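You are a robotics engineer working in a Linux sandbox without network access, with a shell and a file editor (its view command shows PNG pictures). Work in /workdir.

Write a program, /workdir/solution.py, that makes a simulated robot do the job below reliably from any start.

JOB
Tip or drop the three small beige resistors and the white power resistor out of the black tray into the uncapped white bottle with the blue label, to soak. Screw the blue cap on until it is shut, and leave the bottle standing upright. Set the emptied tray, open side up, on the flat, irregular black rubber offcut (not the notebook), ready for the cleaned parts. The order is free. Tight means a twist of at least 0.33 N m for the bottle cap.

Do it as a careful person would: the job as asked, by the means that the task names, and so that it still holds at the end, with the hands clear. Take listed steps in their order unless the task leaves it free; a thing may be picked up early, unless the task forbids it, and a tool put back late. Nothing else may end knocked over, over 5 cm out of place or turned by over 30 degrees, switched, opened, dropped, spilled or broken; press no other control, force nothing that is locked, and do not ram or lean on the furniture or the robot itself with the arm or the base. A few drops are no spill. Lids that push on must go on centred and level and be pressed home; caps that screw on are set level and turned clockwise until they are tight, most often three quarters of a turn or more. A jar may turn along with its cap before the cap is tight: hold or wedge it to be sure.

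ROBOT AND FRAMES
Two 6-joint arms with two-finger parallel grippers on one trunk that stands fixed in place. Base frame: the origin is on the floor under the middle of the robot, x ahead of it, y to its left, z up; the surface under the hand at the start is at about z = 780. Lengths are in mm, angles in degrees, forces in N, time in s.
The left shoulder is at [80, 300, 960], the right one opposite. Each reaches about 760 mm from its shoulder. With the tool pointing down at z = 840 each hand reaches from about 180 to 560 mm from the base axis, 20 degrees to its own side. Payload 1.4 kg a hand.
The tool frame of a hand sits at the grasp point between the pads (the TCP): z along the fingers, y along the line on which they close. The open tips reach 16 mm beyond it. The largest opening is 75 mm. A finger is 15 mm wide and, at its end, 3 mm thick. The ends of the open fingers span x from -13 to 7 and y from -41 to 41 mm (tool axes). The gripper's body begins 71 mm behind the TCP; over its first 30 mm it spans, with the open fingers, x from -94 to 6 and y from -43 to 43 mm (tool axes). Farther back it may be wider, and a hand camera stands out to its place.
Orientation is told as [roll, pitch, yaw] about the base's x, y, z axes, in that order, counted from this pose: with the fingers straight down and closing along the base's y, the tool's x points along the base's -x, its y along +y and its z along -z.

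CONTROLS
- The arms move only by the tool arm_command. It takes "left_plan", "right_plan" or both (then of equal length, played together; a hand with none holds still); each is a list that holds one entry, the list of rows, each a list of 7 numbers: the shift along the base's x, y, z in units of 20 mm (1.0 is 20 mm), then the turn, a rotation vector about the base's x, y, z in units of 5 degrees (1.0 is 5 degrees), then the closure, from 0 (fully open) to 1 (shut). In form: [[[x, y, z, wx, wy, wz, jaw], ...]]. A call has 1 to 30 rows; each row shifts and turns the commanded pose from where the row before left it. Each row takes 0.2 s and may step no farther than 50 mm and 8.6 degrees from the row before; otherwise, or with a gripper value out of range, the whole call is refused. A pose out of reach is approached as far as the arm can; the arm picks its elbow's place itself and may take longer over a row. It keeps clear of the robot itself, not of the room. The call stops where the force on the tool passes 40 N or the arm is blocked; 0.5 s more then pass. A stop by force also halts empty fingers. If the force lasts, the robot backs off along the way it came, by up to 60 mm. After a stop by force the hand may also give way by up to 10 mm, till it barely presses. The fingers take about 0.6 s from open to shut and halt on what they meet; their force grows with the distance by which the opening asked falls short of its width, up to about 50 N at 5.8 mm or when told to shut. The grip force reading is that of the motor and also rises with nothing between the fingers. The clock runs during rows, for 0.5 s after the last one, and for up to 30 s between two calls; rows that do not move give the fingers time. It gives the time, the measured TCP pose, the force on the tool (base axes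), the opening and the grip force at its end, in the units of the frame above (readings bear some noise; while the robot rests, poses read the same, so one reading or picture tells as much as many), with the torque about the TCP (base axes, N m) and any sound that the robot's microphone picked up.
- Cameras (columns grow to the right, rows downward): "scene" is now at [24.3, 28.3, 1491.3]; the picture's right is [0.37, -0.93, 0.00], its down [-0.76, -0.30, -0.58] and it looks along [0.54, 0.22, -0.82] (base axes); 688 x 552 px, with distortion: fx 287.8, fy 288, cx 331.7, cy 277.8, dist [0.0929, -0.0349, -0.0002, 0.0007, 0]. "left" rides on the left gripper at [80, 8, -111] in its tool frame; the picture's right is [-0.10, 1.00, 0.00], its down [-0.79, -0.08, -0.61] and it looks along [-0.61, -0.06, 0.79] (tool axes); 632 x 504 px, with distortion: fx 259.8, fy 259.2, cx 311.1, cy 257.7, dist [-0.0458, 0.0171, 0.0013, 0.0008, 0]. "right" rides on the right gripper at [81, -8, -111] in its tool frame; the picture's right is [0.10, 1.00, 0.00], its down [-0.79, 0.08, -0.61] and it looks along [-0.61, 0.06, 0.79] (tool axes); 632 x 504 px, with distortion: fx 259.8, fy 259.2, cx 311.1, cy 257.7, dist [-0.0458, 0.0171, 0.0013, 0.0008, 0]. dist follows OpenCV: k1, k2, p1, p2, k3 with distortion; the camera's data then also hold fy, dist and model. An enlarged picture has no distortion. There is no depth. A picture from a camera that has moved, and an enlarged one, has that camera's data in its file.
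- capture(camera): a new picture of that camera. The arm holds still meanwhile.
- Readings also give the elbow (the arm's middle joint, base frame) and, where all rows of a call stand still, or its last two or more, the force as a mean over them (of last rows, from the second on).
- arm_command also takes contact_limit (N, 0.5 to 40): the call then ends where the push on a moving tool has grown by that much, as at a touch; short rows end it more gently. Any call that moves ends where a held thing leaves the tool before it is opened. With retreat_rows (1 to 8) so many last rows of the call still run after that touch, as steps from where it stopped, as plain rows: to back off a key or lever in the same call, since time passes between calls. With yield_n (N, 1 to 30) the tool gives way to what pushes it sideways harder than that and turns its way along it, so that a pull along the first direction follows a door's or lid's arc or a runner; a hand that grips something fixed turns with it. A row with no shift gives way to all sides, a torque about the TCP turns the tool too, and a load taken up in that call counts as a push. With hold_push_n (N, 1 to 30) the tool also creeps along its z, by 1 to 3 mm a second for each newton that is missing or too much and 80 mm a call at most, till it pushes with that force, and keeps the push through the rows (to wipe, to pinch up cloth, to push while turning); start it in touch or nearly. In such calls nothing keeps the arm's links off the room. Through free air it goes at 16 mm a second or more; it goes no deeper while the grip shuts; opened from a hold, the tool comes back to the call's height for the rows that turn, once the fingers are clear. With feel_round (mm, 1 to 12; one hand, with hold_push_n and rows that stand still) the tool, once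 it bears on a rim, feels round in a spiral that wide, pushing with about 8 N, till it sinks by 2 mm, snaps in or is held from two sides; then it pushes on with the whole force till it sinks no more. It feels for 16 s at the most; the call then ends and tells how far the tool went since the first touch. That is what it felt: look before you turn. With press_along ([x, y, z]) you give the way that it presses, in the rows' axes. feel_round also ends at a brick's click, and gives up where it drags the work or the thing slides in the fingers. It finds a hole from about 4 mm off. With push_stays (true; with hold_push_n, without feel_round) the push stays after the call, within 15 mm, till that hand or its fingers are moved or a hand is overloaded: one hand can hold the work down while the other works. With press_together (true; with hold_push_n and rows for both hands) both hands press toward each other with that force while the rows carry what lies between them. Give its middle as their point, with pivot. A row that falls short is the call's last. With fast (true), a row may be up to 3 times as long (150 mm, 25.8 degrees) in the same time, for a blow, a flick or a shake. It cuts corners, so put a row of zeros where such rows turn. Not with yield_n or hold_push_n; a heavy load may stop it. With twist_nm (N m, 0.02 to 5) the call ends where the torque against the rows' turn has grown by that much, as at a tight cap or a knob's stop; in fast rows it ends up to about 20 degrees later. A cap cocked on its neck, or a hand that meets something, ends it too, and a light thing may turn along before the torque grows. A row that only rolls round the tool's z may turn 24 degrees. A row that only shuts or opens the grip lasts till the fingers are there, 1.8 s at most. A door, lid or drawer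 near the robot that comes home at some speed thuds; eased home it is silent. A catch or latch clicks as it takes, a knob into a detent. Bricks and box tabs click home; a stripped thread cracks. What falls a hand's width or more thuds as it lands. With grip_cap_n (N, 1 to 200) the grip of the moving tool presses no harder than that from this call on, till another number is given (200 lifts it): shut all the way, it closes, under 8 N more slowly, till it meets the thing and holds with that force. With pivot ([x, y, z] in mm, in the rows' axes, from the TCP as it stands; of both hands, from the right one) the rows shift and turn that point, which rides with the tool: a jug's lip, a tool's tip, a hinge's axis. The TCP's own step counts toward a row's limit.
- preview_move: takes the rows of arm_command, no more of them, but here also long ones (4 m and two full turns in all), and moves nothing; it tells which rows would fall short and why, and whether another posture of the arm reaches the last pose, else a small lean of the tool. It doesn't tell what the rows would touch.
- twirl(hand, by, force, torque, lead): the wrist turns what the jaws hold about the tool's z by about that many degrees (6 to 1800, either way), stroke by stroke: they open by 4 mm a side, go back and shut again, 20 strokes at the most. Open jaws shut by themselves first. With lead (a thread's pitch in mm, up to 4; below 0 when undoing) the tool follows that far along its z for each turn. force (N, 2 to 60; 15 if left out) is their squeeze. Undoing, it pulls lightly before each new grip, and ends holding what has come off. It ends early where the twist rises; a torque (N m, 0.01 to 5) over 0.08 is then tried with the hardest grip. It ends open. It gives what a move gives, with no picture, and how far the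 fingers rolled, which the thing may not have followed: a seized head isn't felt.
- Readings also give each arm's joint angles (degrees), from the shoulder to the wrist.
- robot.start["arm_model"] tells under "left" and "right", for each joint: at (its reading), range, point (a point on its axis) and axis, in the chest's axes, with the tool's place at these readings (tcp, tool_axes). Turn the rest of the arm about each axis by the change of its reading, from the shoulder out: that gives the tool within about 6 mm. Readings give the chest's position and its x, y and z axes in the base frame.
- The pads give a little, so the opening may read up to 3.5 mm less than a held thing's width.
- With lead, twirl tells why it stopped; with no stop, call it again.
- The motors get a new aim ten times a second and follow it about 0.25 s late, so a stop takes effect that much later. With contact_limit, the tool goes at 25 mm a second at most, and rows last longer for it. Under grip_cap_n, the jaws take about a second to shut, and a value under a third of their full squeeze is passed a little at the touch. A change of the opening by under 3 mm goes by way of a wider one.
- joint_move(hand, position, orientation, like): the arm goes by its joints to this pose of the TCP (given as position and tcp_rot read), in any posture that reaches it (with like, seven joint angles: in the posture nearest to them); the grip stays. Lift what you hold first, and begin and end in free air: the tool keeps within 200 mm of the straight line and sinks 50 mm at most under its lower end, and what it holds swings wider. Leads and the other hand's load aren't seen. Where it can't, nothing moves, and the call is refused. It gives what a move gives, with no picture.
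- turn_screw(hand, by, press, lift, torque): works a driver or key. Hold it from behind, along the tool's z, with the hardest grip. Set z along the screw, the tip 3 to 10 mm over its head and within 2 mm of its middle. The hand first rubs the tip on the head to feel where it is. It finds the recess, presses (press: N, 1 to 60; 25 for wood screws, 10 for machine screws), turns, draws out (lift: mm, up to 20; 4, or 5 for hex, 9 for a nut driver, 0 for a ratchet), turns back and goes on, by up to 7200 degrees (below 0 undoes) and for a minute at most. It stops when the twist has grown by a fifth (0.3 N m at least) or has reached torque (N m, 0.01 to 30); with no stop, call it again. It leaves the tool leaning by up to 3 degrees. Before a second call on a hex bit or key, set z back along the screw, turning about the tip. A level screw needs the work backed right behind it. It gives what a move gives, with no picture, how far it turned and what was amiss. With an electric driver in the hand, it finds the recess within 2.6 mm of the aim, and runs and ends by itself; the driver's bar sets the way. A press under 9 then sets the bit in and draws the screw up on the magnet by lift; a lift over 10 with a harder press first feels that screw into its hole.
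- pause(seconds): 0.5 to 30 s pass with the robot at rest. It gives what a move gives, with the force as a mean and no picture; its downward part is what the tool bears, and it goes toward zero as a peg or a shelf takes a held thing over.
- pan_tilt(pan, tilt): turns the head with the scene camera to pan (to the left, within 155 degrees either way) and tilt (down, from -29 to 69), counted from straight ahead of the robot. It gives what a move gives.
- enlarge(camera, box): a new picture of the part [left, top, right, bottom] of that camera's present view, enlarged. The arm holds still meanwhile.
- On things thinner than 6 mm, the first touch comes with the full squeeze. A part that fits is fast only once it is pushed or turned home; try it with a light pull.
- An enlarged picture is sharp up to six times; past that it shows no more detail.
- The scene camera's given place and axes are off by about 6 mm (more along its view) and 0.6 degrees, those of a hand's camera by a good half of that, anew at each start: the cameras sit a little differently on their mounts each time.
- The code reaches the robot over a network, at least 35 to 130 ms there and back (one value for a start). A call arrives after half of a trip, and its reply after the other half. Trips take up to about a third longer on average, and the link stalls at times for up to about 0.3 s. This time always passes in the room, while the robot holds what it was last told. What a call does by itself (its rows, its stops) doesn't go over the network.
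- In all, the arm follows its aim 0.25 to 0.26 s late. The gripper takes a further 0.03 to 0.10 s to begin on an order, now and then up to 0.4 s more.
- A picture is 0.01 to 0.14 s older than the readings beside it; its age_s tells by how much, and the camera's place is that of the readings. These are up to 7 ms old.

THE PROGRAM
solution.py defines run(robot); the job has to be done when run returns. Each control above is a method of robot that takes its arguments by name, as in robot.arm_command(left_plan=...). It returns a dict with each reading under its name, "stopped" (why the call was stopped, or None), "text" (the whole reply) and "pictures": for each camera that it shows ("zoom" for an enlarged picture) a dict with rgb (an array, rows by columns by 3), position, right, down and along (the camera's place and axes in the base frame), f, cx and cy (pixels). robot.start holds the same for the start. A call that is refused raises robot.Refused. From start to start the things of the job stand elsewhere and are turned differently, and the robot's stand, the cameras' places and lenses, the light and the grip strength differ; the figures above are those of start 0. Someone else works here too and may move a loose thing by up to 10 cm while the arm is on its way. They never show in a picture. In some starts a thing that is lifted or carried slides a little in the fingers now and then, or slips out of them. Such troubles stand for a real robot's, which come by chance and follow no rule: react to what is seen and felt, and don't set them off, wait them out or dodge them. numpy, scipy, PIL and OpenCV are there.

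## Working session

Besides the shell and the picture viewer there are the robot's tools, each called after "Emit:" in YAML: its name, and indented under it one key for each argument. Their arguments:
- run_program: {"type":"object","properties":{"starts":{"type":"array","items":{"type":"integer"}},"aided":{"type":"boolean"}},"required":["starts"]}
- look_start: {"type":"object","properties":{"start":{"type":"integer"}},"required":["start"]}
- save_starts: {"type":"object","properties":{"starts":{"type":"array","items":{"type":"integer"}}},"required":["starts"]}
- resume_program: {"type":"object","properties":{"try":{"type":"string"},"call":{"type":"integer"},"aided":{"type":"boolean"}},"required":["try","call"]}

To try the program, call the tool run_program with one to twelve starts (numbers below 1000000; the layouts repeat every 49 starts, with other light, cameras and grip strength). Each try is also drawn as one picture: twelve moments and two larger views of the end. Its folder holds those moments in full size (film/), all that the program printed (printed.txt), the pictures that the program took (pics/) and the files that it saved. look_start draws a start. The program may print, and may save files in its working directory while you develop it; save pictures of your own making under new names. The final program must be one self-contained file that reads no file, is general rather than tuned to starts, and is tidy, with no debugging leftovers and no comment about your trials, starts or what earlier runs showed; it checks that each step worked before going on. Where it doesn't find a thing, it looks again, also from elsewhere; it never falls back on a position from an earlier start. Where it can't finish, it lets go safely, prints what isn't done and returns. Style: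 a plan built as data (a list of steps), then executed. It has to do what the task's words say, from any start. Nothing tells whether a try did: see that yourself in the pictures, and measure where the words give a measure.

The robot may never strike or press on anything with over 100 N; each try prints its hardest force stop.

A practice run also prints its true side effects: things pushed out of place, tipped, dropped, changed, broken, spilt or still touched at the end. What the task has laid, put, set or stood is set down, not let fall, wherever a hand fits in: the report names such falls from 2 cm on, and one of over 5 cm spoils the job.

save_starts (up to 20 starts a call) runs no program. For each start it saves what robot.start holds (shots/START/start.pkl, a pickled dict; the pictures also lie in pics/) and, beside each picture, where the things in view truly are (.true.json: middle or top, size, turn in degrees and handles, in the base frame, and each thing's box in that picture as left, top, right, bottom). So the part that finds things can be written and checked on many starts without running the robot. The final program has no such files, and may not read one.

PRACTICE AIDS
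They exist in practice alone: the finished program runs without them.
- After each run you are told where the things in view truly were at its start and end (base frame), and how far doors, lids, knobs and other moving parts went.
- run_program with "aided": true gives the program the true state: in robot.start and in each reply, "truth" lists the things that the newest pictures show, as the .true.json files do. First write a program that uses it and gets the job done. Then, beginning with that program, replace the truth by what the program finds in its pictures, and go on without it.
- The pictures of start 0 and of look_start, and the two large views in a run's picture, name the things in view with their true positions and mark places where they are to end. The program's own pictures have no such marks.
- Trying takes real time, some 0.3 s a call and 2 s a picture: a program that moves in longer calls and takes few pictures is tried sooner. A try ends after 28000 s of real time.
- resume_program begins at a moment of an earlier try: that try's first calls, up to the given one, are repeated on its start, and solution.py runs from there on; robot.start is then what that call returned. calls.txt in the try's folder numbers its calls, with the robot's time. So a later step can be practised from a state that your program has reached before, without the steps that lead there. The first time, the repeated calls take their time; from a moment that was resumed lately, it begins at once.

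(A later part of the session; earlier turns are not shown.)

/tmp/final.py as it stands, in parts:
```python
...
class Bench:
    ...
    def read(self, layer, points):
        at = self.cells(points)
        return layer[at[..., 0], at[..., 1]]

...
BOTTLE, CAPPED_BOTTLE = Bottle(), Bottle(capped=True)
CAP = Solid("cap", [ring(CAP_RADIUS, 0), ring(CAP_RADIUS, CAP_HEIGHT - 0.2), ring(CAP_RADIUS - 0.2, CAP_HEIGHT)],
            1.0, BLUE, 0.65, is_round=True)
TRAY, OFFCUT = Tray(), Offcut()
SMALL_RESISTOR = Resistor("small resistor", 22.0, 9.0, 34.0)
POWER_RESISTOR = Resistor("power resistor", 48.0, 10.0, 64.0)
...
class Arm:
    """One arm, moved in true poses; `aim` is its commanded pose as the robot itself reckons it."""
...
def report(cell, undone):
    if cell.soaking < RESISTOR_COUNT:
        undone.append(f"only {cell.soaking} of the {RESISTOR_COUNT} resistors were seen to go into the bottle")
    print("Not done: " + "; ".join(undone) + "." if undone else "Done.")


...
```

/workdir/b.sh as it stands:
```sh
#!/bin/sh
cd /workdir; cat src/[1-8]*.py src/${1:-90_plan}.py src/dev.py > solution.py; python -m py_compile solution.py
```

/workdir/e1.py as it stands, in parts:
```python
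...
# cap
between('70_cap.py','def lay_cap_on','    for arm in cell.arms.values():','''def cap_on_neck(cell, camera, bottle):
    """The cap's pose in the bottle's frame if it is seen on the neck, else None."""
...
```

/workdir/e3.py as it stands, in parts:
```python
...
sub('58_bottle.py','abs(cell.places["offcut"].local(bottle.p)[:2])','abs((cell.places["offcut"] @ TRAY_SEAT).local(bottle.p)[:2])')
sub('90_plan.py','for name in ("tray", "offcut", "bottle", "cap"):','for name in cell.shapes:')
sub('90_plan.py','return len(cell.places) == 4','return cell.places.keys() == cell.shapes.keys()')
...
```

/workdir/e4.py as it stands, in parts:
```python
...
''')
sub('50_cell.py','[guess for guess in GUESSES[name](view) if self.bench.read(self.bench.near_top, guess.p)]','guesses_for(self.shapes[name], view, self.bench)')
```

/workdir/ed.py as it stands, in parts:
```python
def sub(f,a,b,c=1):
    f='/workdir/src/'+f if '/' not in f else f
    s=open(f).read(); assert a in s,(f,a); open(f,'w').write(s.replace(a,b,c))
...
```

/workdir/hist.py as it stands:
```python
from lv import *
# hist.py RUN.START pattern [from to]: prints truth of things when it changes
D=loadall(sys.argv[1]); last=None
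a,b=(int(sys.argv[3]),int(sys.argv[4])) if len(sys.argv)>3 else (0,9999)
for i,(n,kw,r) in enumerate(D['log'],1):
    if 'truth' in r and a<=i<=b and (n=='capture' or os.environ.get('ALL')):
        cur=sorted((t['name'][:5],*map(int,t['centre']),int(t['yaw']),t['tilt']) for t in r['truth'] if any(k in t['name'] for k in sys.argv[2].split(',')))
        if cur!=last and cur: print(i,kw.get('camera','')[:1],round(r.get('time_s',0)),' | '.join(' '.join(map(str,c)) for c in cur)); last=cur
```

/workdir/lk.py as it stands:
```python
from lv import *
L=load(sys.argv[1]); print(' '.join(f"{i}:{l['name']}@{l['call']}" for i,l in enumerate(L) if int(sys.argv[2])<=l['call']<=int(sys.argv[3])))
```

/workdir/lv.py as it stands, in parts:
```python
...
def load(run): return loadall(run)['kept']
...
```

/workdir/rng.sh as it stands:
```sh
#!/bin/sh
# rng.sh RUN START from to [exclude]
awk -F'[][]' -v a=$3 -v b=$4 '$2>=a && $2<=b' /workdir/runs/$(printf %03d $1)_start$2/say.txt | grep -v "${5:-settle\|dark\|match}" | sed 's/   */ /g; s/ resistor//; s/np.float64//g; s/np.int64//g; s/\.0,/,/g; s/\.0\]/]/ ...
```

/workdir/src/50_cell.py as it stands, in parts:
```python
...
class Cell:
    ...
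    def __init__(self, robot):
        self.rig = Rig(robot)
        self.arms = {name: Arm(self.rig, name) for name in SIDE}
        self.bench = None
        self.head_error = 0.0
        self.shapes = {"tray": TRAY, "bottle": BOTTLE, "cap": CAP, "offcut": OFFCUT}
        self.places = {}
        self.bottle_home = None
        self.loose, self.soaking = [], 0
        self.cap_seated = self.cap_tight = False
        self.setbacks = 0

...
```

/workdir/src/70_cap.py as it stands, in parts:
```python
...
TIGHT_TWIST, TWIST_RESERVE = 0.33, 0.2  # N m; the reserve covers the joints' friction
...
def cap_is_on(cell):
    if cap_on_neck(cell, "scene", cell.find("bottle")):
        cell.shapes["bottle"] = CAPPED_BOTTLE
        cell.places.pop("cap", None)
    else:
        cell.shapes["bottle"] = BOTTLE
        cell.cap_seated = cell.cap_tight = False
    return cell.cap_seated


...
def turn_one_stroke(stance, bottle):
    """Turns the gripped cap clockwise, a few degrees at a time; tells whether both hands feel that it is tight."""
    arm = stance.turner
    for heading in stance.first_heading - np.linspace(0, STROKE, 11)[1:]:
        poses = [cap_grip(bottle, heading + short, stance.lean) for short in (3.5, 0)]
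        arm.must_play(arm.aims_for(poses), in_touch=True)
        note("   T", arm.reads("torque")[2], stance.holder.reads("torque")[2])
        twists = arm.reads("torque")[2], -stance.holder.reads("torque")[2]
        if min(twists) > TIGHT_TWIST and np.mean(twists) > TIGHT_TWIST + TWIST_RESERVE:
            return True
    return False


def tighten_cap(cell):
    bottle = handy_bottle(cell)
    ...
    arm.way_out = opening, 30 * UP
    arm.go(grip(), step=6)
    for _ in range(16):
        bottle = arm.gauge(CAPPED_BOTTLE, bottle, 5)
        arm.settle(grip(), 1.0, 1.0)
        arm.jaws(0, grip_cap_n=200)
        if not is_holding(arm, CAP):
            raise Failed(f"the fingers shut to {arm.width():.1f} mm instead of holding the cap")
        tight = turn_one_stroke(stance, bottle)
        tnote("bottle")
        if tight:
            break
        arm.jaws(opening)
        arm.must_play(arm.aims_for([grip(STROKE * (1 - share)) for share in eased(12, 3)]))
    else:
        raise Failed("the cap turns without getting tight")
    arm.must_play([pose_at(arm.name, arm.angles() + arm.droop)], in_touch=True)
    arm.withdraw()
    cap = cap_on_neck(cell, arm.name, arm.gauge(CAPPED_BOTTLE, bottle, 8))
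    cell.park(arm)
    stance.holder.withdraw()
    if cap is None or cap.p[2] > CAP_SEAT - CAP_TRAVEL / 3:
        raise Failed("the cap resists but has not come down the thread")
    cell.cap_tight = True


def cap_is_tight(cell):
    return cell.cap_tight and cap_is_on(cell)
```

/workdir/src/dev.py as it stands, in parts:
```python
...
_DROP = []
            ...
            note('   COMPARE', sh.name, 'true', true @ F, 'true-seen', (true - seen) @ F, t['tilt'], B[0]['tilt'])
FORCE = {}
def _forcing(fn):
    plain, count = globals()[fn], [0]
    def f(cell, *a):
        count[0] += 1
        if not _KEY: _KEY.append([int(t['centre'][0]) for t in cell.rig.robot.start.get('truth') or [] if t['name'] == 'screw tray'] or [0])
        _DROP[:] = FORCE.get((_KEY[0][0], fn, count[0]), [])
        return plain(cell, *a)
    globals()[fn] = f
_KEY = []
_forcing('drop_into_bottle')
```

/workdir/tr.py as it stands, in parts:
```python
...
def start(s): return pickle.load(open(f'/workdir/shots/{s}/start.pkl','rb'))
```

Emit:
run_program:
  starts: [147,148,150,154,157,159,161,166,173,177,178,181]
  aided: true

```text
start 147: the program ran to its end; ended at 703 s after 512 calls; force stops 0; side effects: none; picture: runs/023_start147/film.png
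truly, at the start (base frame, mm): small resistor middle [558.0, -128.0, 788.0], turned 69.0 degrees; alcohol bottle middle [513.0, 228.0, 852.0], turned -81.0 degrees; small resistor middle [535.0, -119.0, 788.0], turned 69.0 degrees; small resistor middle [488.0, -101.0, 788.0], turned 69.0 degrees; power resistor middle [511.0, -110.0, 789.0], turned 69.0 degrees; screw tray middle [516.0, -112.0, 788.0], turned 69.0 degrees; antistatic rubber offcut middle [455.0, 73.0, 781.0], turned -90.0 degrees; bottle cap middle [520.0, 160.0, 787.0], turned -90.0 degrees; empty antistatic bag middle [500.0, 59.0, 784.0], turned -52.0 degrees; marker pen middle [695.0, 205.0, 789.0], turned 28.0 degrees; nine volt battery middle [710.0, -135.0, 804.0], turned -102.0 degrees; notebook middle [770.0, 395.0, 786.0], turned -77.0 degrees; glass fuse middle [680.0, -600.0, 783.0], turned -20.0 degrees; pliers middle [773.0, 113.0, 788.0], turned 18.0 degrees
truly, at the end (base frame, mm): alcohol bottle middle [490.0, 242.0, 852.0], turned -81.0 degrees; screw tray middle [447.0, 87.0, 793.0], turned 90.0 degrees; antistatic rubber offcut middle [455.0, 73.0, 781.0], turned -90.0 degrees
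truly, parts that move: spray button slides from 0 (shut) to 6 (open) mm: -0 at the start, -0 to -0 on the way, -0 at the end
Done.

start 148: the program ran to its end; ended at 699 s after 539 calls; force stops 0; side effects: none; picture: runs/023_start148/film.png
truly, at the start (base frame, mm): small resistor middle [423.0, -436.0, 788.0], turned 70.0 degrees; alcohol bottle middle [584.0, 4.0, 852.0], turned -153.0 degrees; small resistor middle [400.0, -428.0, 788.0], turned 70.0 degrees; small resistor middle [353.0, -410.0, 788.0], turned 70.0 degrees; power resistor middle [376.0, -419.0, 789.0], turned 70.0 degrees; screw tray middle [381.0, -421.0, 788.0], turned 70.0 degrees; antistatic rubber offcut middle [420.0, -223.0, 781.0], turned -135.0 degrees; blackened fuse middle [191.0, -757.0, 783.0], turned -35.0 degrees; glass fuse middle [127.0, -834.0, 783.0], turned -65.0 degrees; circuit board middle [233.0, -856.0, 787.0], turned -141.0 degrees; lithium cell middle [418.0, -783.0, 794.0], turned -131.0 degrees; cell tray middle [410.0, -792.0, 788.0], turned -131.0 degrees; nine volt battery middle [453.0, -551.0, 804.0], turned -147.0 degrees; lithium cell middle [435.0, -764.0, 794.0], turned -131.0 degrees; cross screwdriver middle [595.0, -508.0, 795.0], turned -73.0 degrees
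truly, at the end (base frame, mm): alcohol bottle middle [564.0, -1.0, 852.0], turned -153.0 degrees; screw tray middle [420.0, -209.0, 794.0], turned 45.0 degrees; antistatic rubber offcut middle [420.0, -223.0, 781.0], turned -135.0 degrees
truly, parts that move: spray button slides from 0 (shut) to 6 (open) mm: -0 at the start, -0 to -0 on the way, -0 at the end
Done.

start 150: the program ran to its end; ended at 647 s after 491 calls; force stops 0; side effects: none; picture: runs/023_start150/film.png
truly, at the start (base frame, mm): small resistor middle [549.0, -169.0, 788.0], turned -126.0 degrees; alcohol bottle middle [461.0, 228.0, 852.0], turned -96.0 degrees; small resistor middle [569.0, -184.0, 788.0], turned -126.0 degrees; small resistor middle [609.0, -214.0, 788.0], turned -126.0 degrees; power resistor middle [589.0, -199.0, 789.0], turned -126.0 degrees; screw tray middle [585.0, -196.0, 788.0], turned -126.0 degrees; antistatic rubber offcut middle [555.0, 53.0, 781.0], turned -90.0 degrees; bottle cap middle [620.0, 310.0, 787.0], turned -90.0 degrees; empty antistatic bag middle [600.0, 39.0, 784.0], turned -52.0 degrees; blackened fuse middle [770.0, -350.0, 783.0], turned 10.0 degrees; black test probe middle [630.0, -644.0, 790.0], turned -87.0 degrees; marker pen middle [795.0, 185.0, 789.0], turned 28.0 degrees; red test probe middle [630.0, -671.0, 790.0], turned -87.0 degrees; nine volt battery middle [810.0, -155.0, 804.0], turned -102.0 degrees
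truly, at the end (base frame, mm): alcohol bottle middle [459.0, 232.0, 852.0], turned -101.0 degrees; screw tray middle [548.0, 65.0, 794.0], turned -90.0 degrees; antistatic rubber offcut middle [555.0, 53.0, 781.0], turned -90.0 degrees
Done.

start 154: the program ran to its end; ended at 772 s after 589 calls; force stops 0; side effects: none; picture: runs/023_start154/film.png
truly, at the start (base frame, mm): small resistor middle [523.0, -216.0, 788.0], turned -30.0 degrees; alcohol bottle middle [516.0, 175.0, 852.0], turned -17.0 degrees; small resistor middle [536.0, -194.0, 788.0], turned -30.0 degrees; small resistor middle [561.0, -151.0, 788.0], turned -30.0 degrees; power resistor middle [548.0, -173.0, 789.0], turned -30.0 degrees; screw tray middle [546.0, -177.0, 788.0], turned -30.0 degrees; antistatic rubber offcut middle [413.0, 38.0, 781.0], turned -90.0 degrees; bottle cap middle [520.0, 260.0, 787.0], turned -90.0 degrees; empty antistatic bag middle [458.0, 24.0, 784.0], turned -52.0 degrees; marker pen middle [653.0, 170.0, 789.0], turned 28.0 degrees; nine volt battery middle [668.0, -170.0, 804.0], turned -102.0 degrees; notebook middle [728.0, 360.0, 786.0], turned -77.0 degrees; circuit board middle [770.0, -440.0, 787.0], turned -96.0 degrees; pliers middle [731.0, 78.0, 788.0], turned 18.0 degrees; cross screwdriver middle [738.0, -40.0, 795.0], turned -28.0 degrees
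truly, at the end (base frame, mm): alcohol bottle middle [492.0, 167.0, 852.0], turned -17.0 degrees; screw tray middle [405.0, 48.0, 794.0], turned -91.0 degrees; antistatic rubber offcut middle [413.0, 38.0, 781.0], turned -90.0 degrees
Trying to set the tray on the rubber offcut: the right hand was stopped: stopped in row 11 (right hand): the held thing left the tool; the commanded pose is now the measured one.
Done.

start 157: the program ran to its end; ended at 766 s after 594 calls; force stops 0; side effects: none; picture: runs/023_start157/film.png
truly, at the start (base frame, mm): small resistor middle [198.0, -396.0, 788.0], turned -82.0 degrees; alcohol bottle middle [513.0, -100.0, 852.0], turned -2.0 degrees; small resistor middle [223.0, -392.0, 788.0], turned -82.0 degrees; small resistor middle [272.0, -385.0, 788.0], turned -82.0 degrees; power resistor middle [247.0, -389.0, 789.0], turned -82.0 degrees; screw tray middle [243.0, -390.0, 788.0], turned -82.0 degrees; antistatic rubber offcut middle [350.0, -222.0, 781.0], turned -135.0 degrees; empty antistatic bag middle [372.0, -265.0, 784.0], turned -97.0 degrees; bottle cap middle [481.0, -184.0, 787.0], turned -135.0 degrees; marker pen middle [613.0, -299.0, 789.0], turned -17.0 degrees; cross screwdriver middle [525.0, -508.0, 795.0], turned -73.0 degrees; nine volt battery middle [383.0, -550.0, 804.0], turned -147.0 degrees; insulating tape middle [574.0, -670.0, 789.0], turned -135.0 degrees; notebook middle [800.0, -218.0, 786.0], turned -122.0 degrees
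truly, at the end (base frame, mm): small resistor middle [492.0, -85.0, 797.0], turned -11.0 degrees; alcohol bottle middle [490.0, -91.0, 852.0], turned -2.0 degrees; small resistor middle [486.0, -74.0, 793.0], turned 24.0 degrees; small resistor middle [506.0, -80.0, 788.0], turned -63.0 degrees; power resistor middle [487.0, -104.0, 813.0], turned -104.0 degrees; screw tray middle [354.0, -204.0, 793.0], turned -133.0 degrees; antistatic rubber offcut middle [350.0, -222.0, 781.0], turned -135.0 degrees; circuit board middle [163.0, -856.0, 787.0], turned -141.0 degrees
truly, parts that move: spray button slides from 0 (shut) to 6 (open) mm: -0 at the start, -0 to -0 on the way, -0 at the end
Done.

start 159: the program ran to its end; ended at 729 s after 543 calls; force stops 0; side effects: none; picture: runs/023_start159/film.png
truly, at the start (base frame, mm): small resistor middle [475.0, -390.0, 788.0], turned -15.0 degrees; alcohol bottle middle [504.0, 89.0, 852.0], turned 78.0 degrees; small resistor middle [482.0, -366.0, 788.0], turned -15.0 degrees; small resistor middle [495.0, -318.0, 788.0], turned -15.0 degrees; power resistor middle [488.0, -342.0, 789.0], turned -15.0 degrees; screw tray middle [487.0, -347.0, 788.0], turned -15.0 degrees; antistatic rubber offcut middle [455.0, -103.0, 781.0], turned -90.0 degrees; bottle cap middle [520.0, 160.0, 787.0], turned -90.0 degrees; empty antistatic bag middle [500.0, -117.0, 784.0], turned -52.0 degrees; nine volt battery middle [710.0, -311.0, 804.0], turned -102.0 degrees; notebook middle [770.0, 219.0, 786.0], turned -77.0 degrees; cross screwdriver middle [780.0, -181.0, 795.0], turned -28.0 degrees; marker pen middle [695.0, 29.0, 789.0], turned 28.0 degrees; glass fuse middle [680.0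, -600.0, 783.0], turned -20.0 degrees; pliers middle [773.0, -63.0, 788.0], turned 18.0 degrees
truly, at the end (base frame, mm): alcohol bottle middle [478.0, 83.0, 852.0], turned 77.0 degrees; screw tray middle [444.0, -87.0, 793.0], turned -90.0 degrees; antistatic rubber offcut middle [455.0, -103.0, 781.0], turned -90.0 degrees
Done.

start 161: the program ran to its end; ended at 679 s after 515 calls; force stops 0; side effects: none; picture: runs/023_start161/film.png
truly, at the start (base frame, mm): small resistor middle [586.0, -108.0, 788.0], turned -64.0 degrees; alcohol bottle middle [503.0, 191.0, 852.0], turned 164.0 degrees; small resistor middle [608.0, -97.0, 788.0], turned -64.0 degrees; small resistor middle [653.0, -75.0, 788.0], turned -64.0 degrees; power resistor middle [630.0, -86.0, 789.0], turned -64.0 degrees; screw tray middle [626.0, -88.0, 788.0], turned -64.0 degrees; antistatic rubber offcut middle [505.0, 72.0, 781.0], turned -90.0 degrees; bottle cap middle [570.0, 260.0, 787.0], turned -90.0 degrees; empty antistatic bag middle [550.0, 58.0, 784.0], turned -52.0 degrees; blackened fuse middle [720.0, -400.0, 783.0], turned 10.0 degrees; marker pen middle [745.0, 204.0, 789.0], turned 28.0 degrees; nine volt battery middle [760.0, -136.0, 804.0], turned -102.0 degrees; black test probe middle [580.0, -694.0, 790.0], turned -87.0 degrees; notebook middle [820.0, 394.0, 786.0], turned -77.0 degrees
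truly, at the end (base frame, mm): alcohol bottle middle [504.0, 193.0, 852.0], turned 163.0 degrees; screw tray middle [498.0, 87.0, 793.0], turned -90.0 degrees; antistatic rubber offcut middle [505.0, 72.0, 781.0], turned -90.0 degrees
Done.

start 166: the program ran to its end; ended at 751 s after 533 calls; force stops 0; side effects: none; picture: runs/023_start166/film.png
truly, at the start (base frame, mm): small resistor middle [247.0, -354.0, 788.0], turned -114.0 degrees; alcohol bottle middle [571.0, -42.0, 852.0], turned 36.0 degrees; small resistor middle [270.0, -364.0, 788.0], turned -114.0 degrees; small resistor middle [315.0, -385.0, 788.0], turned -114.0 degrees; power resistor middle [292.0, -375.0, 789.0], turned -114.0 degrees; screw tray middle [288.0, -373.0, 788.0], turned -114.0 degrees; antistatic rubber offcut middle [430.0, -284.0, 781.0], turned -135.0 degrees; empty antistatic bag middle [452.0, -326.0, 784.0], turned -97.0 degrees; bottle cap middle [552.0, -255.0, 787.0], turned -135.0 degrees; marker pen middle [693.0, -361.0, 789.0], turned -17.0 degrees; cross screwdriver middle [605.0, -569.0, 795.0], turned -73.0 degrees
truly, at the end (base frame, mm): small resistor middle [565.0, -55.0, 788.0], turned -150.0 degrees; alcohol bottle middle [575.0, -69.0, 852.0], turned 30.0 degrees; small resistor middle [590.0, -65.0, 788.0], turned 86.0 degrees; small resistor middle [576.0, -72.0, 801.0], turned 2.0 degrees; power resistor middle [561.0, -65.0, 814.0], turned 167.0 degrees; screw tray middle [428.0, -271.0, 794.0], turned -135.0 degrees; antistatic rubber offcut middle [430.0, -284.0, 781.0], turned -135.0 degrees
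Trying to drop the resistors into the bottle: the small resistor is no longer seen where it was.
Done.

start 173: the program ran to its end; ended at 664 s after 501 calls; force stops 0; side effects: none; picture: runs/023_start173/film.png
truly, at the start (base frame, mm): small resistor middle [620.0, -130.0, 788.0], turned 159.0 degrees; alcohol bottle middle [422.0, 154.0, 852.0], turned 102.0 degrees; small resistor middle [611.0, -153.0, 788.0], turned 159.0 degrees; small resistor middle [593.0, -200.0, 788.0], turned 159.0 degrees; power resistor middle [602.0, -177.0, 789.0], turned 159.0 degrees; screw tray middle [604.0, -172.0, 788.0], turned 159.0 degrees; antistatic rubber offcut middle [455.0, 5.0, 781.0], turned -90.0 degrees; bottle cap middle [520.0, 260.0, 787.0], turned -90.0 degrees; empty antistatic bag middle [500.0, -9.0, 784.0], turned -52.0 degrees; nine volt battery middle [710.0, -203.0, 804.0], turned -102.0 degrees; marker pen middle [695.0, 137.0, 789.0], turned 28.0 degrees; notebook middle [770.0, 327.0, 786.0], turned -77.0 degrees; circuit board middle [770.0, -440.0, 787.0], turned -96.0 degrees; cross screwdriver middle [780.0, -73.0, 795.0], turned -28.0 degrees
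truly, at the end (base frame, mm): alcohol bottle middle [423.0, 157.0, 852.0], turned 102.0 degrees; screw tray middle [447.0, 22.0, 793.0], turned 91.0 degrees; antistatic rubber offcut middle [455.0, 5.0, 781.0], turned -90.0 degrees
Done.

start 177: the program ran to its end; ended at 710 s after 516 calls; force stops 0; side effects: none; picture: runs/023_start177/film.png
truly, at the start (base frame, mm): small resistor middle [541.0, -97.0, 788.0], turned 157.0 degrees; alcohol bottle middle [490.0, 270.0, 852.0], turned -131.0 degrees; small resistor middle [531.0, -120.0, 788.0], turned 157.0 degrees; small resistor middle [511.0, -166.0, 788.0], turned 157.0 degrees; power resistor middle [521.0, -143.0, 789.0], turned 157.0 degrees; screw tray middle [523.0, -138.0, 788.0], turned 157.0 degrees; antistatic rubber offcut middle [463.0, 38.0, 781.0], turned -90.0 degrees; bottle cap middle [570.0, 260.0, 787.0], turned -90.0 degrees; empty antistatic bag middle [508.0, 24.0, 784.0], turned -52.0 degrees; marker pen middle [703.0, 170.0, 789.0], turned 28.0 degrees; blackened fuse middle [720.0, -400.0, 783.0], turned 10.0 degrees; nine volt battery middle [718.0, -170.0, 804.0], turned -102.0 degrees; notebook middle [778.0, 360.0, 786.0], turned -77.0 degrees; black test probe middle [580.0, -694.0, 790.0], turned -87.0 degrees
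truly, at the end (base frame, mm): alcohol bottle middle [464.0, 258.0, 852.0], turned -131.0 degrees; screw tray middle [454.0, 47.0, 794.0], turned 89.0 degrees; antistatic rubber offcut middle [463.0, 38.0, 781.0], turned -90.0 degrees
Done.

start 178: the program ran to its end; ended at 739 s after 561 calls; force stops 0; side effects: none; picture: runs/023_start178/film.png
truly, at the start (base frame, mm): small resistor middle [591.0, -165.0, 788.0], turned 72.0 degrees; alcohol bottle middle [548.0, 302.0, 852.0], turned 33.0 degrees; small resistor middle [567.0, -157.0, 788.0], turned 72.0 degrees; small resistor middle [520.0, -142.0, 788.0], turned 72.0 degrees; power resistor middle [543.0, -149.0, 789.0], turned 72.0 degrees; screw tray middle [548.0, -151.0, 788.0], turned 72.0 degrees; antistatic rubber offcut middle [505.0, 53.0, 781.0], turned -90.0 degrees; bottle cap middle [570.0, 160.0, 787.0], turned -90.0 degrees; empty antistatic bag middle [550.0, 39.0, 784.0], turned -52.0 degrees; marker pen middle [745.0, 185.0, 789.0], turned 28.0 degrees; blackened fuse middle [720.0, -500.0, 783.0], turned 10.0 degrees; nine volt battery middle [760.0, -155.0, 804.0], turned -102.0 degrees; notebook middle [820.0, 375.0, 786.0], turned -77.0 degrees
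truly, at the end (base frame, mm): alcohol bottle middle [530.0, 289.0, 852.0], turned 27.0 degrees; screw tray middle [496.0, 66.0, 793.0], turned 90.0 degrees; antistatic rubber offcut middle [505.0, 53.0, 781.0], turned -90.0 degrees
truly, parts that move: spray button slides from 0 (shut) to 6 (open) mm: -0 at the start, -0 to -0 on the way, -0 at the end
Done.

start 181: the program ran to its end; ended at 748 s after 516 calls; force stops 0; side effects: none; picture: runs/023_start181/film.png
truly, at the start (base frame, mm): small resistor middle [414.0, -163.0, 788.0], turned -41.0 degrees; alcohol bottle middle [540.0, 287.0, 852.0], turned 120.0 degrees; small resistor middle [431.0, -144.0, 788.0], turned -41.0 degrees; small resistor middle [464.0, -106.0, 788.0], turned -41.0 degrees; power resistor middle [447.0, -125.0, 789.0], turned -41.0 degrees; screw tray middle [444.0, -129.0, 788.0], turned -41.0 degrees; antistatic rubber offcut middle [455.0, 67.0, 781.0], turned -90.0 degrees; bottle cap middle [520.0, 210.0, 787.0], turned -90.0 degrees; empty antistatic bag middle [500.0, 53.0, 784.0], turned -52.0 degrees; marker pen middle [695.0, 199.0, 789.0], turned 28.0 degrees; nine volt battery middle [710.0, -141.0, 804.0], turned -102.0 degrees; glass fuse middle [680.0, -550.0, 783.0], turned -20.0 degrees; notebook middle [770.0, 389.0, 786.0], turned -77.0 degrees; pliers middle [773.0, 107.0, 788.0], turned 18.0 degrees
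truly, at the end (base frame, mm): alcohol bottle middle [524.0, 274.0, 852.0], turned 111.0 degrees; screw tray middle [446.0, 81.0, 793.0], turned -90.0 degrees; antistatic rubber offcut middle [455.0, 67.0, 781.0], turned -90.0 degrees
truly, parts that move: spray button slides from 0 (shut) to 6 (open) mm: -0 at the start, -0 to -0 on the way, -0 at the end
Done.
```

```bash
cd /workdir && python - <<'E'
from ed import *
sub('50_cell.py','self.cap_seated = self.cap_tight = False','self.cap_seated, self.cap_twist = False, 0.0')
sub('70_cap.py','cell.cap_seated = cell.cap_tight = False','cell.cap_seated, cell.cap_twist = False, 0.0')
sub('70_cap.py','a few degrees at a time; tells whether both hands feel that it is tight','a little at a time; once it is tight, gives the twist that both hands feel')
sub('70_cap.py','''            return True
    return False


def tighten''','''            return min(twists)
    return None


def tighten''')
sub('70_cap.py','tight = turn_one_stroke','twist = turn_one_stroke')
sub('70_cap.py','        if tight:\n','        if twist:\n')
sub('70_cap.py','cell.cap_tight = True','cell.cap_twist = twist')
sub('70_cap.py','return cell.cap_tight and','return cell.cap_twist > TIGHT_TWIST and')
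sub('90_plan.py','''    print("Not done: " + "; ".join(undone) + "." if undone else "Done.")
''','''    if undone:
        print("Not done: " + "; ".join(undone) + ".")
    else:
        print(f"Done. Both hands felt a twist of at least {cell.cap_twist:.2f} N m on the cap.")
''')
s=open('src/dev.py').read()
s=s[:s.index('FORCE = {}')]+'''FORCE = {}
_play, _COUNT = Arm.play, []
def _forced_play(s, aims, *a, **k):
    key = ([int(t['centre'][0]) for t in s.rig.robot.start.get('truth') or [] if t['name'] == 'screw tray'] or [0])[0]
    if key in FORCE and s.load and s.load.shape is FORCE[key][0] and len(aims) > 4:
        _COUNT.append(1)
        if len(_COUNT) == FORCE[key][1]: _DROP[:] = [FORCE[key][2]]
    return _play(s, aims, *a, **k)
Arm.play = _forced_play
'''
open('src/dev.py','w').write(s)
E
python strip.py /tmp/final.py; python lint.py /tmp/final.py; ./b.sh; cat >> solution.py <<'E'
FORCE = {525:(CAP,1,0.8), 508:(CAP,2,0.3), 406:(CAP,2,0.55), 545:(CAP,2,0.85), 243:(TRAY,2,0.5), 626:(TRAY,2,0.5),
         523:(BOTTLE,2,0.5), 546:(CAPPED_BOTTLE,2,0.5), 488:(POWER_RESISTOR,3,0.5), 500:(SMALL_RESISTOR,1,0.8), 540:(SMALL_RESISTOR,4,0.5), 518:(SMALL_RESISTOR,2,0.5)}
E
python -c "import solution"; head -5 runs/023_start147/calls.txt | cut -c1-200; rm -rf runs/00[1-9]_*/pics runs/01[0-8]_*/pics
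```

```text
2057 lines; longest 120 ; over 120: 0
unused def run 2038
unused local edges eye 610
undefined set()
1 1.5 s pan_tilt
2 4.1 s arm_command
3 10.1 s arm_command
4 12.8 s arm_command
5 18.8 s arm_command
```

Emit:
run_program:
  starts: [198,205,207,211,206,210,226,203,212,213,217,228]
  aided: true

```text
start 198: the program ran to its end; ended at 693 s after 520 calls; force stops 0; side effects: none; picture: runs/024_start198/film.png
truly, at the start (base frame, mm): small resistor middle [567.0, -297.0, 788.0], turned 70.0 degrees; alcohol bottle middle [326.0, 219.0, 852.0], turned 156.0 degrees; small resistor middle [544.0, -289.0, 788.0], turned 70.0 degrees; small resistor middle [497.0, -272.0, 788.0], turned 70.0 degrees; power resistor middle [520.0, -280.0, 789.0], turned 70.0 degrees; screw tray middle [525.0, -282.0, 788.0], turned 70.0 degrees; antistatic rubber offcut middle [379.0, -62.0, 781.0], turned -90.0 degrees; bottle cap middle [470.0, 160.0, 787.0], turned -90.0 degrees; black test probe middle [480.0, -794.0, 790.0], turned -87.0 degrees; notebook middle [694.0, 260.0, 786.0], turned -77.0 degrees; red test probe middle [480.0, -821.0, 790.0], turned -87.0 degrees; marker pen middle [619.0, 70.0, 789.0], turned 28.0 degrees; blackened fuse middle [620.0, -500.0, 783.0], turned 10.0 degrees; glass fuse middle [630.0, -600.0, 783.0], turned -20.0 degrees; empty antistatic bag middle [424.0, -76.0, 784.0], turned -52.0 degrees; circuit board middle [720.0, -540.0, 787.0], turned -96.0 degrees
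truly, at the end (base frame, mm): alcohol bottle middle [353.0, 221.0, 852.0], turned 156.0 degrees; screw tray middle [370.0, -50.0, 793.0], turned 87.0 degrees; antistatic rubber offcut middle [379.0, -62.0, 781.0], turned -90.0 degrees
truly, parts that move: spray button slides from 0 (shut) to 6 (open) mm: -0 at the start, -0 to -0 on the way, -0 at the end
Trying to lay the cap on the bottle: the left hand was stopped: forced drop.
Done. Both hands felt a twist of at least 0.53 N m on the cap.

start 205: the program ran to its end; ended at 967 s after 824 calls; force stops 0; side effects: alcohol/cap tipped; alcohol was pushed out of place; picture: runs/024_start205/film.png
truly, at the start (base frame, mm): small resistor middle [490.0, -312.0, 788.0], turned -157.0 degrees; alcohol bottle middle [410.0, 141.0, 852.0], turned 34.0 degrees; small resistor middle [500.0, -335.0, 788.0], turned -157.0 degrees; small resistor middle [520.0, -381.0, 788.0], turned -157.0 degrees; power resistor middle [510.0, -358.0, 789.0], turned -157.0 degrees; screw tray middle [508.0, -353.0, 788.0], turned -157.0 degrees; antistatic rubber offcut middle [455.0, -111.0, 781.0], turned -90.0 degrees; bottle cap middle [520.0, 160.0, 787.0], turned -90.0 degrees; black test probe middle [530.0, -794.0, 790.0], turned -87.0 degrees; red test probe middle [530.0, -821.0, 790.0], turned -87.0 degrees; notebook middle [770.0, 211.0, 786.0], turned -77.0 degrees; marker pen middle [695.0, 21.0, 789.0], turned 28.0 degrees; blackened fuse middle [670.0, -500.0, 783.0], turned 10.0 degrees; empty antistatic bag middle [500.0, -125.0, 784.0], turned -52.0 degrees
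truly, at the end (base frame, mm): alcohol bottle middle [399.0, 68.0, 852.0], turned 32.0 degrees; screw tray middle [512.0, -363.0, 788.0], turned -157.0 degrees; antistatic rubber offcut middle [455.0, -111.0, 781.0], turned -90.0 degrees
Trying to lay the cap on the bottle: the left hand was stopped: forced drop.
Trying to lay the cap on the bottle: the cap does not go over the bottle's neck.
Trying to lay the cap on the bottle: the cap does not go over the bottle's neck.
Trying to lay the cap on the bottle: the cap does not go over the bottle's neck.
Trying to lay the cap on the bottle: the cap does not go over the bottle's neck.
Not done: lay the cap on the bottle; screw the cap tight; set the tray on the rubber offcut; leave the bottle upright where it stood.

start 207: the program ran to its end; ended at 395 s after 317 calls; force stops 0; side effects: none; picture: runs/024_start207/film.png
truly, at the start (base frame, mm): small resistor middle [446.0, -140.0, 788.0], turned 63.0 degrees; alcohol bottle middle [360.0, 195.0, 852.0], turned -26.0 degrees; small resistor middle [424.0, -128.0, 788.0], turned 63.0 degrees; small resistor middle [379.0, -105.0, 788.0], turned 63.0 degrees; power resistor middle [402.0, -117.0, 789.0], turned 63.0 degrees; screw tray middle [406.0, -119.0, 788.0], turned 63.0 degrees; antistatic rubber offcut middle [455.0, 49.0, 781.0], turned -90.0 degrees; bottle cap middle [520.0, 210.0, 787.0], turned -90.0 degrees; empty antistatic bag middle [500.0, 35.0, 784.0], turned -52.0 degrees; marker pen middle [695.0, 181.0, 789.0], turned 28.0 degrees; nine volt battery middle [710.0, -159.0, 804.0], turned -102.0 degrees; glass fuse middle [680.0, -550.0, 783.0], turned -20.0 degrees; notebook middle [770.0, 371.0, 786.0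], turned -77.0 degrees; pliers middle [773.0, 89.0, 788.0], turned 18.0 degrees
truly, at the end (base frame, mm): alcohol bottle middle [360.0, 195.0, 852.0], turned -26.0 degrees; screw tray middle [410.0, -122.0, 788.0], turned 62.0 degrees; antistatic rubber offcut middle [455.0, 49.0, 781.0], turned -90.0 degrees
Trying to lay the cap on the bottle: the left hand was stopped: forced drop.
Trying to lay the cap on the bottle: there is no better place within reach for the bottle.
Trying to lay the cap on the bottle: there is no better place within reach for the bottle.
Trying to lay the cap on the bottle: there is no better place within reach for the bottle.
Trying to lay the cap on the bottle: there is no better place within reach for the bottle.
Not done: lay the cap on the bottle; screw the cap tight; set the tray on the rubber offcut; leave the bottle upright where it stood.

start 211: the program ran to its end; ended at 669 s after 528 calls; force stops 0; side effects: alcohol/cap tipped; picture: runs/024_start211/film.png
truly, at the start (base frame, mm): small resistor middle [585.0, -165.0, 788.0], turned 117.0 degrees; alcohol bottle middle [415.0, 262.0, 852.0], turned -4.0 degrees; small resistor middle [563.0, -176.0, 788.0], turned 117.0 degrees; small resistor middle [518.0, -199.0, 788.0], turned 117.0 degrees; power resistor middle [541.0, -187.0, 789.0], turned 117.0 degrees; screw tray middle [545.0, -185.0, 788.0], turned 117.0 degrees; antistatic rubber offcut middle [505.0, 25.0, 781.0], turned -90.0 degrees; bottle cap middle [570.0, 210.0, 787.0], turned -90.0 degrees; empty antistatic bag middle [550.0, 11.0, 784.0], turned -52.0 degrees; nine volt battery middle [760.0, -183.0, 804.0], turned -102.0 degrees
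truly, at the end (base frame, mm): alcohol bottle middle [415.0, 262.0, 852.0], turned -4.0 degrees; screw tray middle [557.0, -180.0, 788.0], turned 116.0 degrees; antistatic rubber offcut middle [505.0, 25.0, 781.0], turned -90.0 degrees
Trying to lay the cap on the bottle: the left hand was stopped: forced drop.
Trying to lay the cap on the bottle: the cap is not to be seen.
Trying to lay the cap on the bottle: the cap is not to be seen.
Trying to lay the cap on the bottle: the cap is not to be seen.
Trying to lay the cap on the bottle: the cap is not to be seen.
Not done: lay the cap on the bottle; screw the cap tight; set the tray on the rubber offcut; leave the bottle upright where it stood.

start 206: the program ran to its end; ended at 744 s after 563 calls; force stops 0; side effects: none; picture: runs/024_start206/film.png
truly, at the start (base frame, mm): alcohol bottle middle [513.0, -100.0, 852.0], turned -2.0 degrees; small resistor middle [223.0, -392.0, 788.0], turned -82.0 degrees; small resistor middle [272.0, -385.0, 788.0], turned -82.0 degrees; power resistor middle [247.0, -389.0, 789.0], turned -82.0 degrees; screw tray middle [243.0, -390.0, 788.0], turned -82.0 degrees; antistatic rubber offcut middle [350.0, -222.0, 781.0], turned -135.0 degrees; empty antistatic bag middle [372.0, -265.0, 784.0], turned -97.0 degrees; bottle cap middle [481.0, -184.0, 787.0], turned -135.0 degrees; marker pen middle [613.0, -299.0, 789.0], turned -17.0 degrees; cross screwdriver middle [525.0, -508.0, 795.0], turned -73.0 degrees; nine volt battery middle [383.0, -550.0, 804.0], turned -147.0 degrees; notebook middle [800.0, -218.0, 786.0], turned -122.0 degrees; insulating tape middle [574.0, -670.0, 789.0], turned -135.0 degrees
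truly, at the end (base frame, mm): small resistor middle [479.0, -86.0, 795.0], turned 116.0 degrees; alcohol bottle middle [493.0, -88.0, 852.0], turned -2.0 degrees; small resistor middle [488.0, -93.0, 788.0], turned -89.0 degrees; small resistor middle [477.0, -99.0, 794.0], turned -59.0 degrees; power resistor middle [504.0, -80.0, 814.0], turned 35.0 degrees; screw tray middle [352.0, -206.0, 793.0], turned -134.0 degrees; antistatic rubber offcut middle [350.0, -222.0, 781.0], turned -135.0 degrees; circuit board middle [163.0, -856.0, 787.0], turned -141.0 degrees
truly, parts that move: spray button slides from 0 (shut) to 6 (open) mm: -0 at the start, -0 to -0 on the way, -0 at the end
Trying to drop the resistors into the bottle: the right hand was stopped: forced drop.
Done. Both hands felt a twist of at least 0.52 N m on the cap.

start 210: the program ran to its end; ended at 835 s after 612 calls; force stops 0; side effects: none; picture: runs/024_start210/film.png
truly, at the start (base frame, mm): small resistor middle [586.0, -108.0, 788.0], turned -64.0 degrees; alcohol bottle middle [503.0, 191.0, 852.0], turned 164.0 degrees; small resistor middle [608.0, -97.0, 788.0], turned -64.0 degrees; small resistor middle [653.0, -75.0, 788.0], turned -64.0 degrees; power resistor middle [630.0, -86.0, 789.0], turned -64.0 degrees; screw tray middle [626.0, -88.0, 788.0], turned -64.0 degrees; antistatic rubber offcut middle [505.0, 72.0, 781.0], turned -90.0 degrees; bottle cap middle [570.0, 260.0, 787.0], turned -90.0 degrees; empty antistatic bag middle [550.0, 58.0, 784.0], turned -52.0 degrees; blackened fuse middle [720.0, -400.0, 783.0], turned 10.0 degrees; marker pen middle [745.0, 204.0, 789.0], turned 28.0 degrees; nine volt battery middle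 [760.0, -136.0, 804.0], turned -102.0 degrees; black test probe middle [580.0, -694.0, 790.0], turned -87.0 degrees; notebook middle [820.0, 394.0, 786.0], turned -77.0 degrees
truly, at the end (base frame, mm): alcohol bottle middle [502.0, 194.0, 852.0], turned 163.0 degrees; screw tray middle [497.0, 88.0, 793.0], turned -90.0 degrees; antistatic rubber offcut middle [505.0, 72.0, 781.0], turned -90.0 degrees
Trying to drop the resistors into the bottle: the right hand was stopped: forced drop.
Done. Both hands felt a twist of at least 0.51 N m on the cap.

start 226: the program ran to its end; ended at 696 s after 527 calls; force stops 0; side effects: none; picture: runs/024_start226/film.png
truly, at the start (base frame, mm): small resistor middle [541.0, -97.0, 788.0], turned 157.0 degrees; alcohol bottle middle [490.0, 270.0, 852.0], turned -131.0 degrees; small resistor middle [531.0, -120.0, 788.0], turned 157.0 degrees; small resistor middle [511.0, -166.0, 788.0], turned 157.0 degrees; power resistor middle [521.0, -143.0, 789.0], turned 157.0 degrees; screw tray middle [523.0, -138.0, 788.0], turned 157.0 degrees; antistatic rubber offcut middle [463.0, 38.0, 781.0], turned -90.0 degrees; bottle cap middle [570.0, 260.0, 787.0], turned -90.0 degrees; empty antistatic bag middle [508.0, 24.0, 784.0], turned -52.0 degrees; marker pen middle [703.0, 170.0, 789.0], turned 28.0 degrees; nine volt battery middle [718.0, -170.0, 804.0], turned -102.0 degrees; notebook middle [778.0, 360.0, 786.0], turned -77.0 degrees; black test probe middle [580.0, -694.0, 790.0], turned -87.0 degrees
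truly, at the end (base frame, mm): alcohol bottle middle [470.0, 273.0, 852.0], turned -132.0 degrees; screw tray middle [454.0, 48.0, 794.0], turned 89.0 degrees; antistatic rubber offcut middle [463.0, 38.0, 781.0], turned -90.0 degrees
Trying to drop the resistors into the bottle: the left hand was stopped: forced drop.
Done. Both hands felt a twist of at least 0.49 N m on the cap.

start 203: the program ran to its end; ended at 756 s after 569 calls; force stops 0; side effects: none; picture: runs/024_start203/film.png
truly, at the start (base frame, mm): small resistor middle [523.0, -216.0, 788.0], turned -30.0 degrees; alcohol bottle middle [516.0, 175.0, 852.0], turned -17.0 degrees; small resistor middle [536.0, -194.0, 788.0], turned -30.0 degrees; small resistor middle [561.0, -151.0, 788.0], turned -30.0 degrees; power resistor middle [548.0, -173.0, 789.0], turned -30.0 degrees; screw tray middle [546.0, -177.0, 788.0], turned -30.0 degrees; antistatic rubber offcut middle [413.0, 38.0, 781.0], turned -90.0 degrees; bottle cap middle [520.0, 260.0, 787.0], turned -90.0 degrees; empty antistatic bag middle [458.0, 24.0, 784.0], turned -52.0 degrees; marker pen middle [653.0, 170.0, 789.0], turned 28.0 degrees; blackened fuse middle [670.0, -400.0, 783.0], turned 10.0 degrees; nine volt battery middle [668.0, -170.0, 804.0], turned -102.0 degrees; notebook middle [728.0, 360.0, 786.0], turned -77.0 degrees; circuit board middle [770.0, -440.0, 787.0], turned -96.0 degrees; pliers middle [731.0, 78.0, 788.0], turned 18.0 degrees; cross screwdriver middle [738.0, -40.0, 795.0], turned -28.0 degrees
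truly, at the end (base frame, mm): alcohol bottle middle [490.0, 175.0, 852.0], turned -16.0 degrees; screw tray middle [405.0, 49.0, 794.0], turned -91.0 degrees; antistatic rubber offcut middle [413.0, 38.0, 781.0], turned -90.0 degrees
Trying to leave the bottle upright where it stood: the left hand was stopped: forced drop.
Done. Both hands felt a twist of at least 0.48 N m on the cap.

start 212: the program ran to its end; ended at 636 s after 490 calls; force stops 0; side effects: none; picture: runs/024_start212/film.png
truly, at the start (base frame, mm): small resistor middle [527.0, -185.0, 788.0], turned 119.0 degrees; alcohol bottle middle [443.0, 219.0, 852.0], turned 115.0 degrees; small resistor middle [505.0, -197.0, 788.0], turned 119.0 degrees; small resistor middle [462.0, -222.0, 788.0], turned 119.0 degrees; power resistor middle [484.0, -209.0, 789.0], turned 119.0 degrees; screw tray middle [488.0, -207.0, 788.0], turned 119.0 degrees; antistatic rubber offcut middle [455.0, -24.0, 781.0], turned -90.0 degrees; bottle cap middle [520.0, 160.0, 787.0], turned -90.0 degrees; empty antistatic bag middle [500.0, -38.0, 784.0], turned -52.0 degrees; nine volt battery middle [710.0, -232.0, 804.0], turned -102.0 degrees; marker pen middle [695.0, 108.0, 789.0], turned 28.0 degrees; notebook middle [770.0, 298.0, 786.0], turned -77.0 degrees; glass fuse middle [680.0, -600.0, 783.0], turned -20.0 degrees; cross screwdriver middle [780.0, -102.0, 795.0], turned -28.0 degrees
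truly, at the end (base frame, mm): alcohol bottle middle [445.0, 221.0, 852.0], turned 114.0 degrees; screw tray middle [444.0, -8.0, 793.0], turned 90.0 degrees; antistatic rubber offcut middle [455.0, -24.0, 781.0], turned -90.0 degrees
truly, parts that move: spray button slides from 0 (shut) to 6 (open) mm: -0 at the start, -0 to -0 on the way, -0 at the end
Trying to drop the resistors into the bottle: the right hand was stopped: forced drop.
Done. Both hands felt a twist of at least 0.42 N m on the cap.

start 213: the program ran to its end; ended at 645 s after 514 calls; force stops 0; side effects: none; picture: runs/024_start213/film.png
truly, at the start (base frame, mm): small resistor middle [544.0, -246.0, 788.0], turned 77.0 degrees; alcohol bottle middle [453.0, 166.0, 852.0], turned 78.0 degrees; small resistor middle [519.0, -241.0, 788.0], turned 77.0 degrees; small resistor middle [471.0, -229.0, 788.0], turned 77.0 degrees; power resistor middle [495.0, -235.0, 789.0], turned 77.0 degrees; screw tray middle [500.0, -236.0, 788.0], turned 77.0 degrees; antistatic rubber offcut middle [463.0, -12.0, 781.0], turned -90.0 degrees; bottle cap middle [570.0, 210.0, 787.0], turned -90.0 degrees; empty antistatic bag middle [508.0, -26.0, 784.0], turned -52.0 degrees; nine volt battery middle [718.0, -220.0, 804.0], turned -102.0 degrees; marker pen middle [703.0, 120.0, 789.0], turned 28.0 degrees; notebook middle [778.0, 310.0, 786.0], turned -77.0 degrees; cross screwdriver middle [788.0, -90.0, 795.0], turned -28.0 degrees
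truly, at the end (base frame, mm): alcohol bottle middle [451.0, 169.0, 852.0], turned 76.0 degrees; screw tray middle [453.0, -2.0, 794.0], turned 90.0 degrees; antistatic rubber offcut middle [463.0, -12.0, 781.0], turned -90.0 degrees
Trying to drop the resistors into the bottle: the right hand was stopped: forced drop.
Done. Both hands felt a twist of at least 0.47 N m on the cap.

start 217: the program ran to its end; ended at 888 s after 595 calls; force stops 0; side effects: none; picture: runs/024_start217/film.png
truly, at the start (base frame, mm): small resistor middle [538.0, -200.0, 788.0], turned -178.0 degrees; alcohol bottle middle [408.0, 233.0, 852.0], turned -84.0 degrees; small resistor middle [539.0, -225.0, 788.0], turned -178.0 degrees; small resistor middle [541.0, -275.0, 788.0], turned -178.0 degrees; power resistor middle [540.0, -250.0, 789.0], turned -178.0 degrees; screw tray middle [540.0, -245.0, 788.0], turned -178.0 degrees; antistatic rubber offcut middle [455.0, 20.0, 781.0], turned -90.0 degrees; bottle cap middle [520.0, 210.0, 787.0], turned -90.0 degrees; empty antistatic bag middle [500.0, 6.0, 784.0], turned -52.0 degrees; nine volt battery middle [710.0, -188.0, 804.0], turned -102.0 degrees; glass fuse middle [680.0, -550.0, 783.0], turned -20.0 degrees; marker pen middle [695.0, 152.0, 789.0], turned 28.0 degrees; circuit board middle [770.0, -490.0, 787.0], turned -96.0 degrees
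truly, at the end (base frame, mm): alcohol bottle middle [410.0, 235.0, 852.0], turned -84.0 degrees; small resistor middle [338.0, 106.0, 784.0], turned -149.0 degrees; screw tray middle [445.0, 30.0, 794.0], turned -90.0 degrees; antistatic rubber offcut middle [455.0, 20.0, 781.0], turned -90.0 degrees
truly, parts that move: spray button slides from 0 (shut) to 6 (open) mm: -0 at the start, -0 to -0 on the way, -0 at the end
Trying to drop the resistors into the bottle: the power resistor is not seen between the fingers.
Trying to drop the resistors into the bottle: the right hand was stopped: forced drop.
Trying to set the tray on the rubber offcut: the right hand was stopped: stopped in row 11 (right hand): the held thing left the tool; the commanded pose is now the measured one.
Not done: only 3 of the 4 resistors were seen to go into the bottle.

start 228: the program ran to its end; ended at 721 s after 556 calls; force stops 0; side effects: none; picture: runs/024_start228/film.png
truly, at the start (base frame, mm): small resistor middle [547.0, -314.0, 788.0], turned 40.0 degrees; alcohol bottle middle [384.0, 145.0, 852.0], turned 101.0 degrees; small resistor middle [531.0, -295.0, 788.0], turned 40.0 degrees; small resistor middle [499.0, -257.0, 788.0], turned 40.0 degrees; power resistor middle [515.0, -276.0, 789.0], turned 40.0 degrees; screw tray middle [518.0, -280.0, 788.0], turned 40.0 degrees; antistatic rubber offcut middle [455.0, -62.0, 781.0], turned -90.0 degrees; bottle cap middle [520.0, 210.0, 787.0], turned -90.0 degrees; black test probe middle [530.0, -744.0, 790.0], turned -87.0 degrees; red test probe middle [530.0, -771.0, 790.0], turned -87.0 degrees; marker pen middle [695.0, 70.0, 789.0], turned 28.0 degrees; notebook middle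 [770.0, 260.0, 786.0], turned -77.0 degrees; empty antistatic bag middle [500.0, -76.0, 784.0], turned -52.0 degrees; glass fuse middle [680.0, -550.0, 783.0], turned -20.0 degrees; blackened fuse middle [670.0, -450.0, 783.0], turned 10.0 degrees; black test lead middle [376.0, -998.0, 786.0]
truly, at the end (base frame, mm): alcohol bottle middle [385.0, 147.0, 852.0], turned 102.0 degrees; screw tray middle [446.0, -51.0, 793.0], turned 90.0 degrees; antistatic rubber offcut middle [455.0, -62.0, 781.0], turned -90.0 degrees
Trying to drop the resistors into the bottle: the right hand was stopped: forced drop.
Trying to drop the resistors into the bottle: the right arm does not reach [ 575. -108.  805.].
Done. Both hands felt a twist of at least 0.45 N m on the cap.
```

```bash
cd /workdir && for s in 205 207 211; do echo "== $s"; python hist.py 24.$s "bottle cap" | tail -2; done; grep "FAILED" runs/024_start217/say.txt runs/024_start228/say.txt | cut -c1-120; n=$(grep FAILED runs/024_start217/say.txt | head -1 | sed 's/\[\([0-9]*\)\].*/\1/'); W=120 ./rng.sh 24 217 $((n-12)) $n 'settle\|match\|route\|fix\| go ' | tail -5; python lk.py 24.217 $((n-1)) $n; python lk.py 24.207 308 317;  python lk.py 24.211 470 480; python lk.py 24.217 590 595
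```

```text
== 205
590 l 0 bottl 479 150 787 -92 180
701 l 0 bottl 479 151 787 -93 180
== 207
29 l 0 bottl 520 210 787 -90 0
== 211
29 l 0 bottl 570 210 787 -90 0
325 l 0 bottl 428 257 919 -22 53
runs/024_start217/say.txt:[96] FAILED the power resistor is not seen between the fingers
runs/024_start217/say.txt:[135] FAILED the right hand was stopped: forced drop
runs/024_start217/say.txt:[545] FAILED the right hand was stopped: stopped in row 11 (right hand): the held thing left t
runs/024_start228/say.txt:[86] FAILED the right hand was stopped: forced drop
runs/024_start228/say.txt:[278] FAILED the right arm does not reach [ 575. -108.  805.]
[88] examine scene bottle [-7. -3.5 11.1 0.4 -0.2 0. ] 0.89
[92] gauge bottle [-0.7 -3.5 4.3 0.1 0.1 0. ] 1.0
[95] gauge bottle [ 0. 1.6 0. 0.1 -0.1 0. ] 0.93
[96] in hand 9.2 [ 2.1 0.2 13.2] [-0.4 0.2 1.3 -0.2 -2. -0. ] 0.46
[96] FAILED the power is not seen between the fingers
45:bottle@95 46:held@96
159:cap@308 160:scene@309 161:cap@310 162:scene@311 163:bottle@312 164:ground@313 165:scene@314 166:bottle@315 167:cap@316
245:scene@471 246:bottle@472 247:cap@473 248:cap@474 249:scene@475 250:cap@476 251:cap@477 252:cap@478 253:cap@479
239:tray@590 240:scene@591 241:offcut@592 242:scene@593 243:bottle@594
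```

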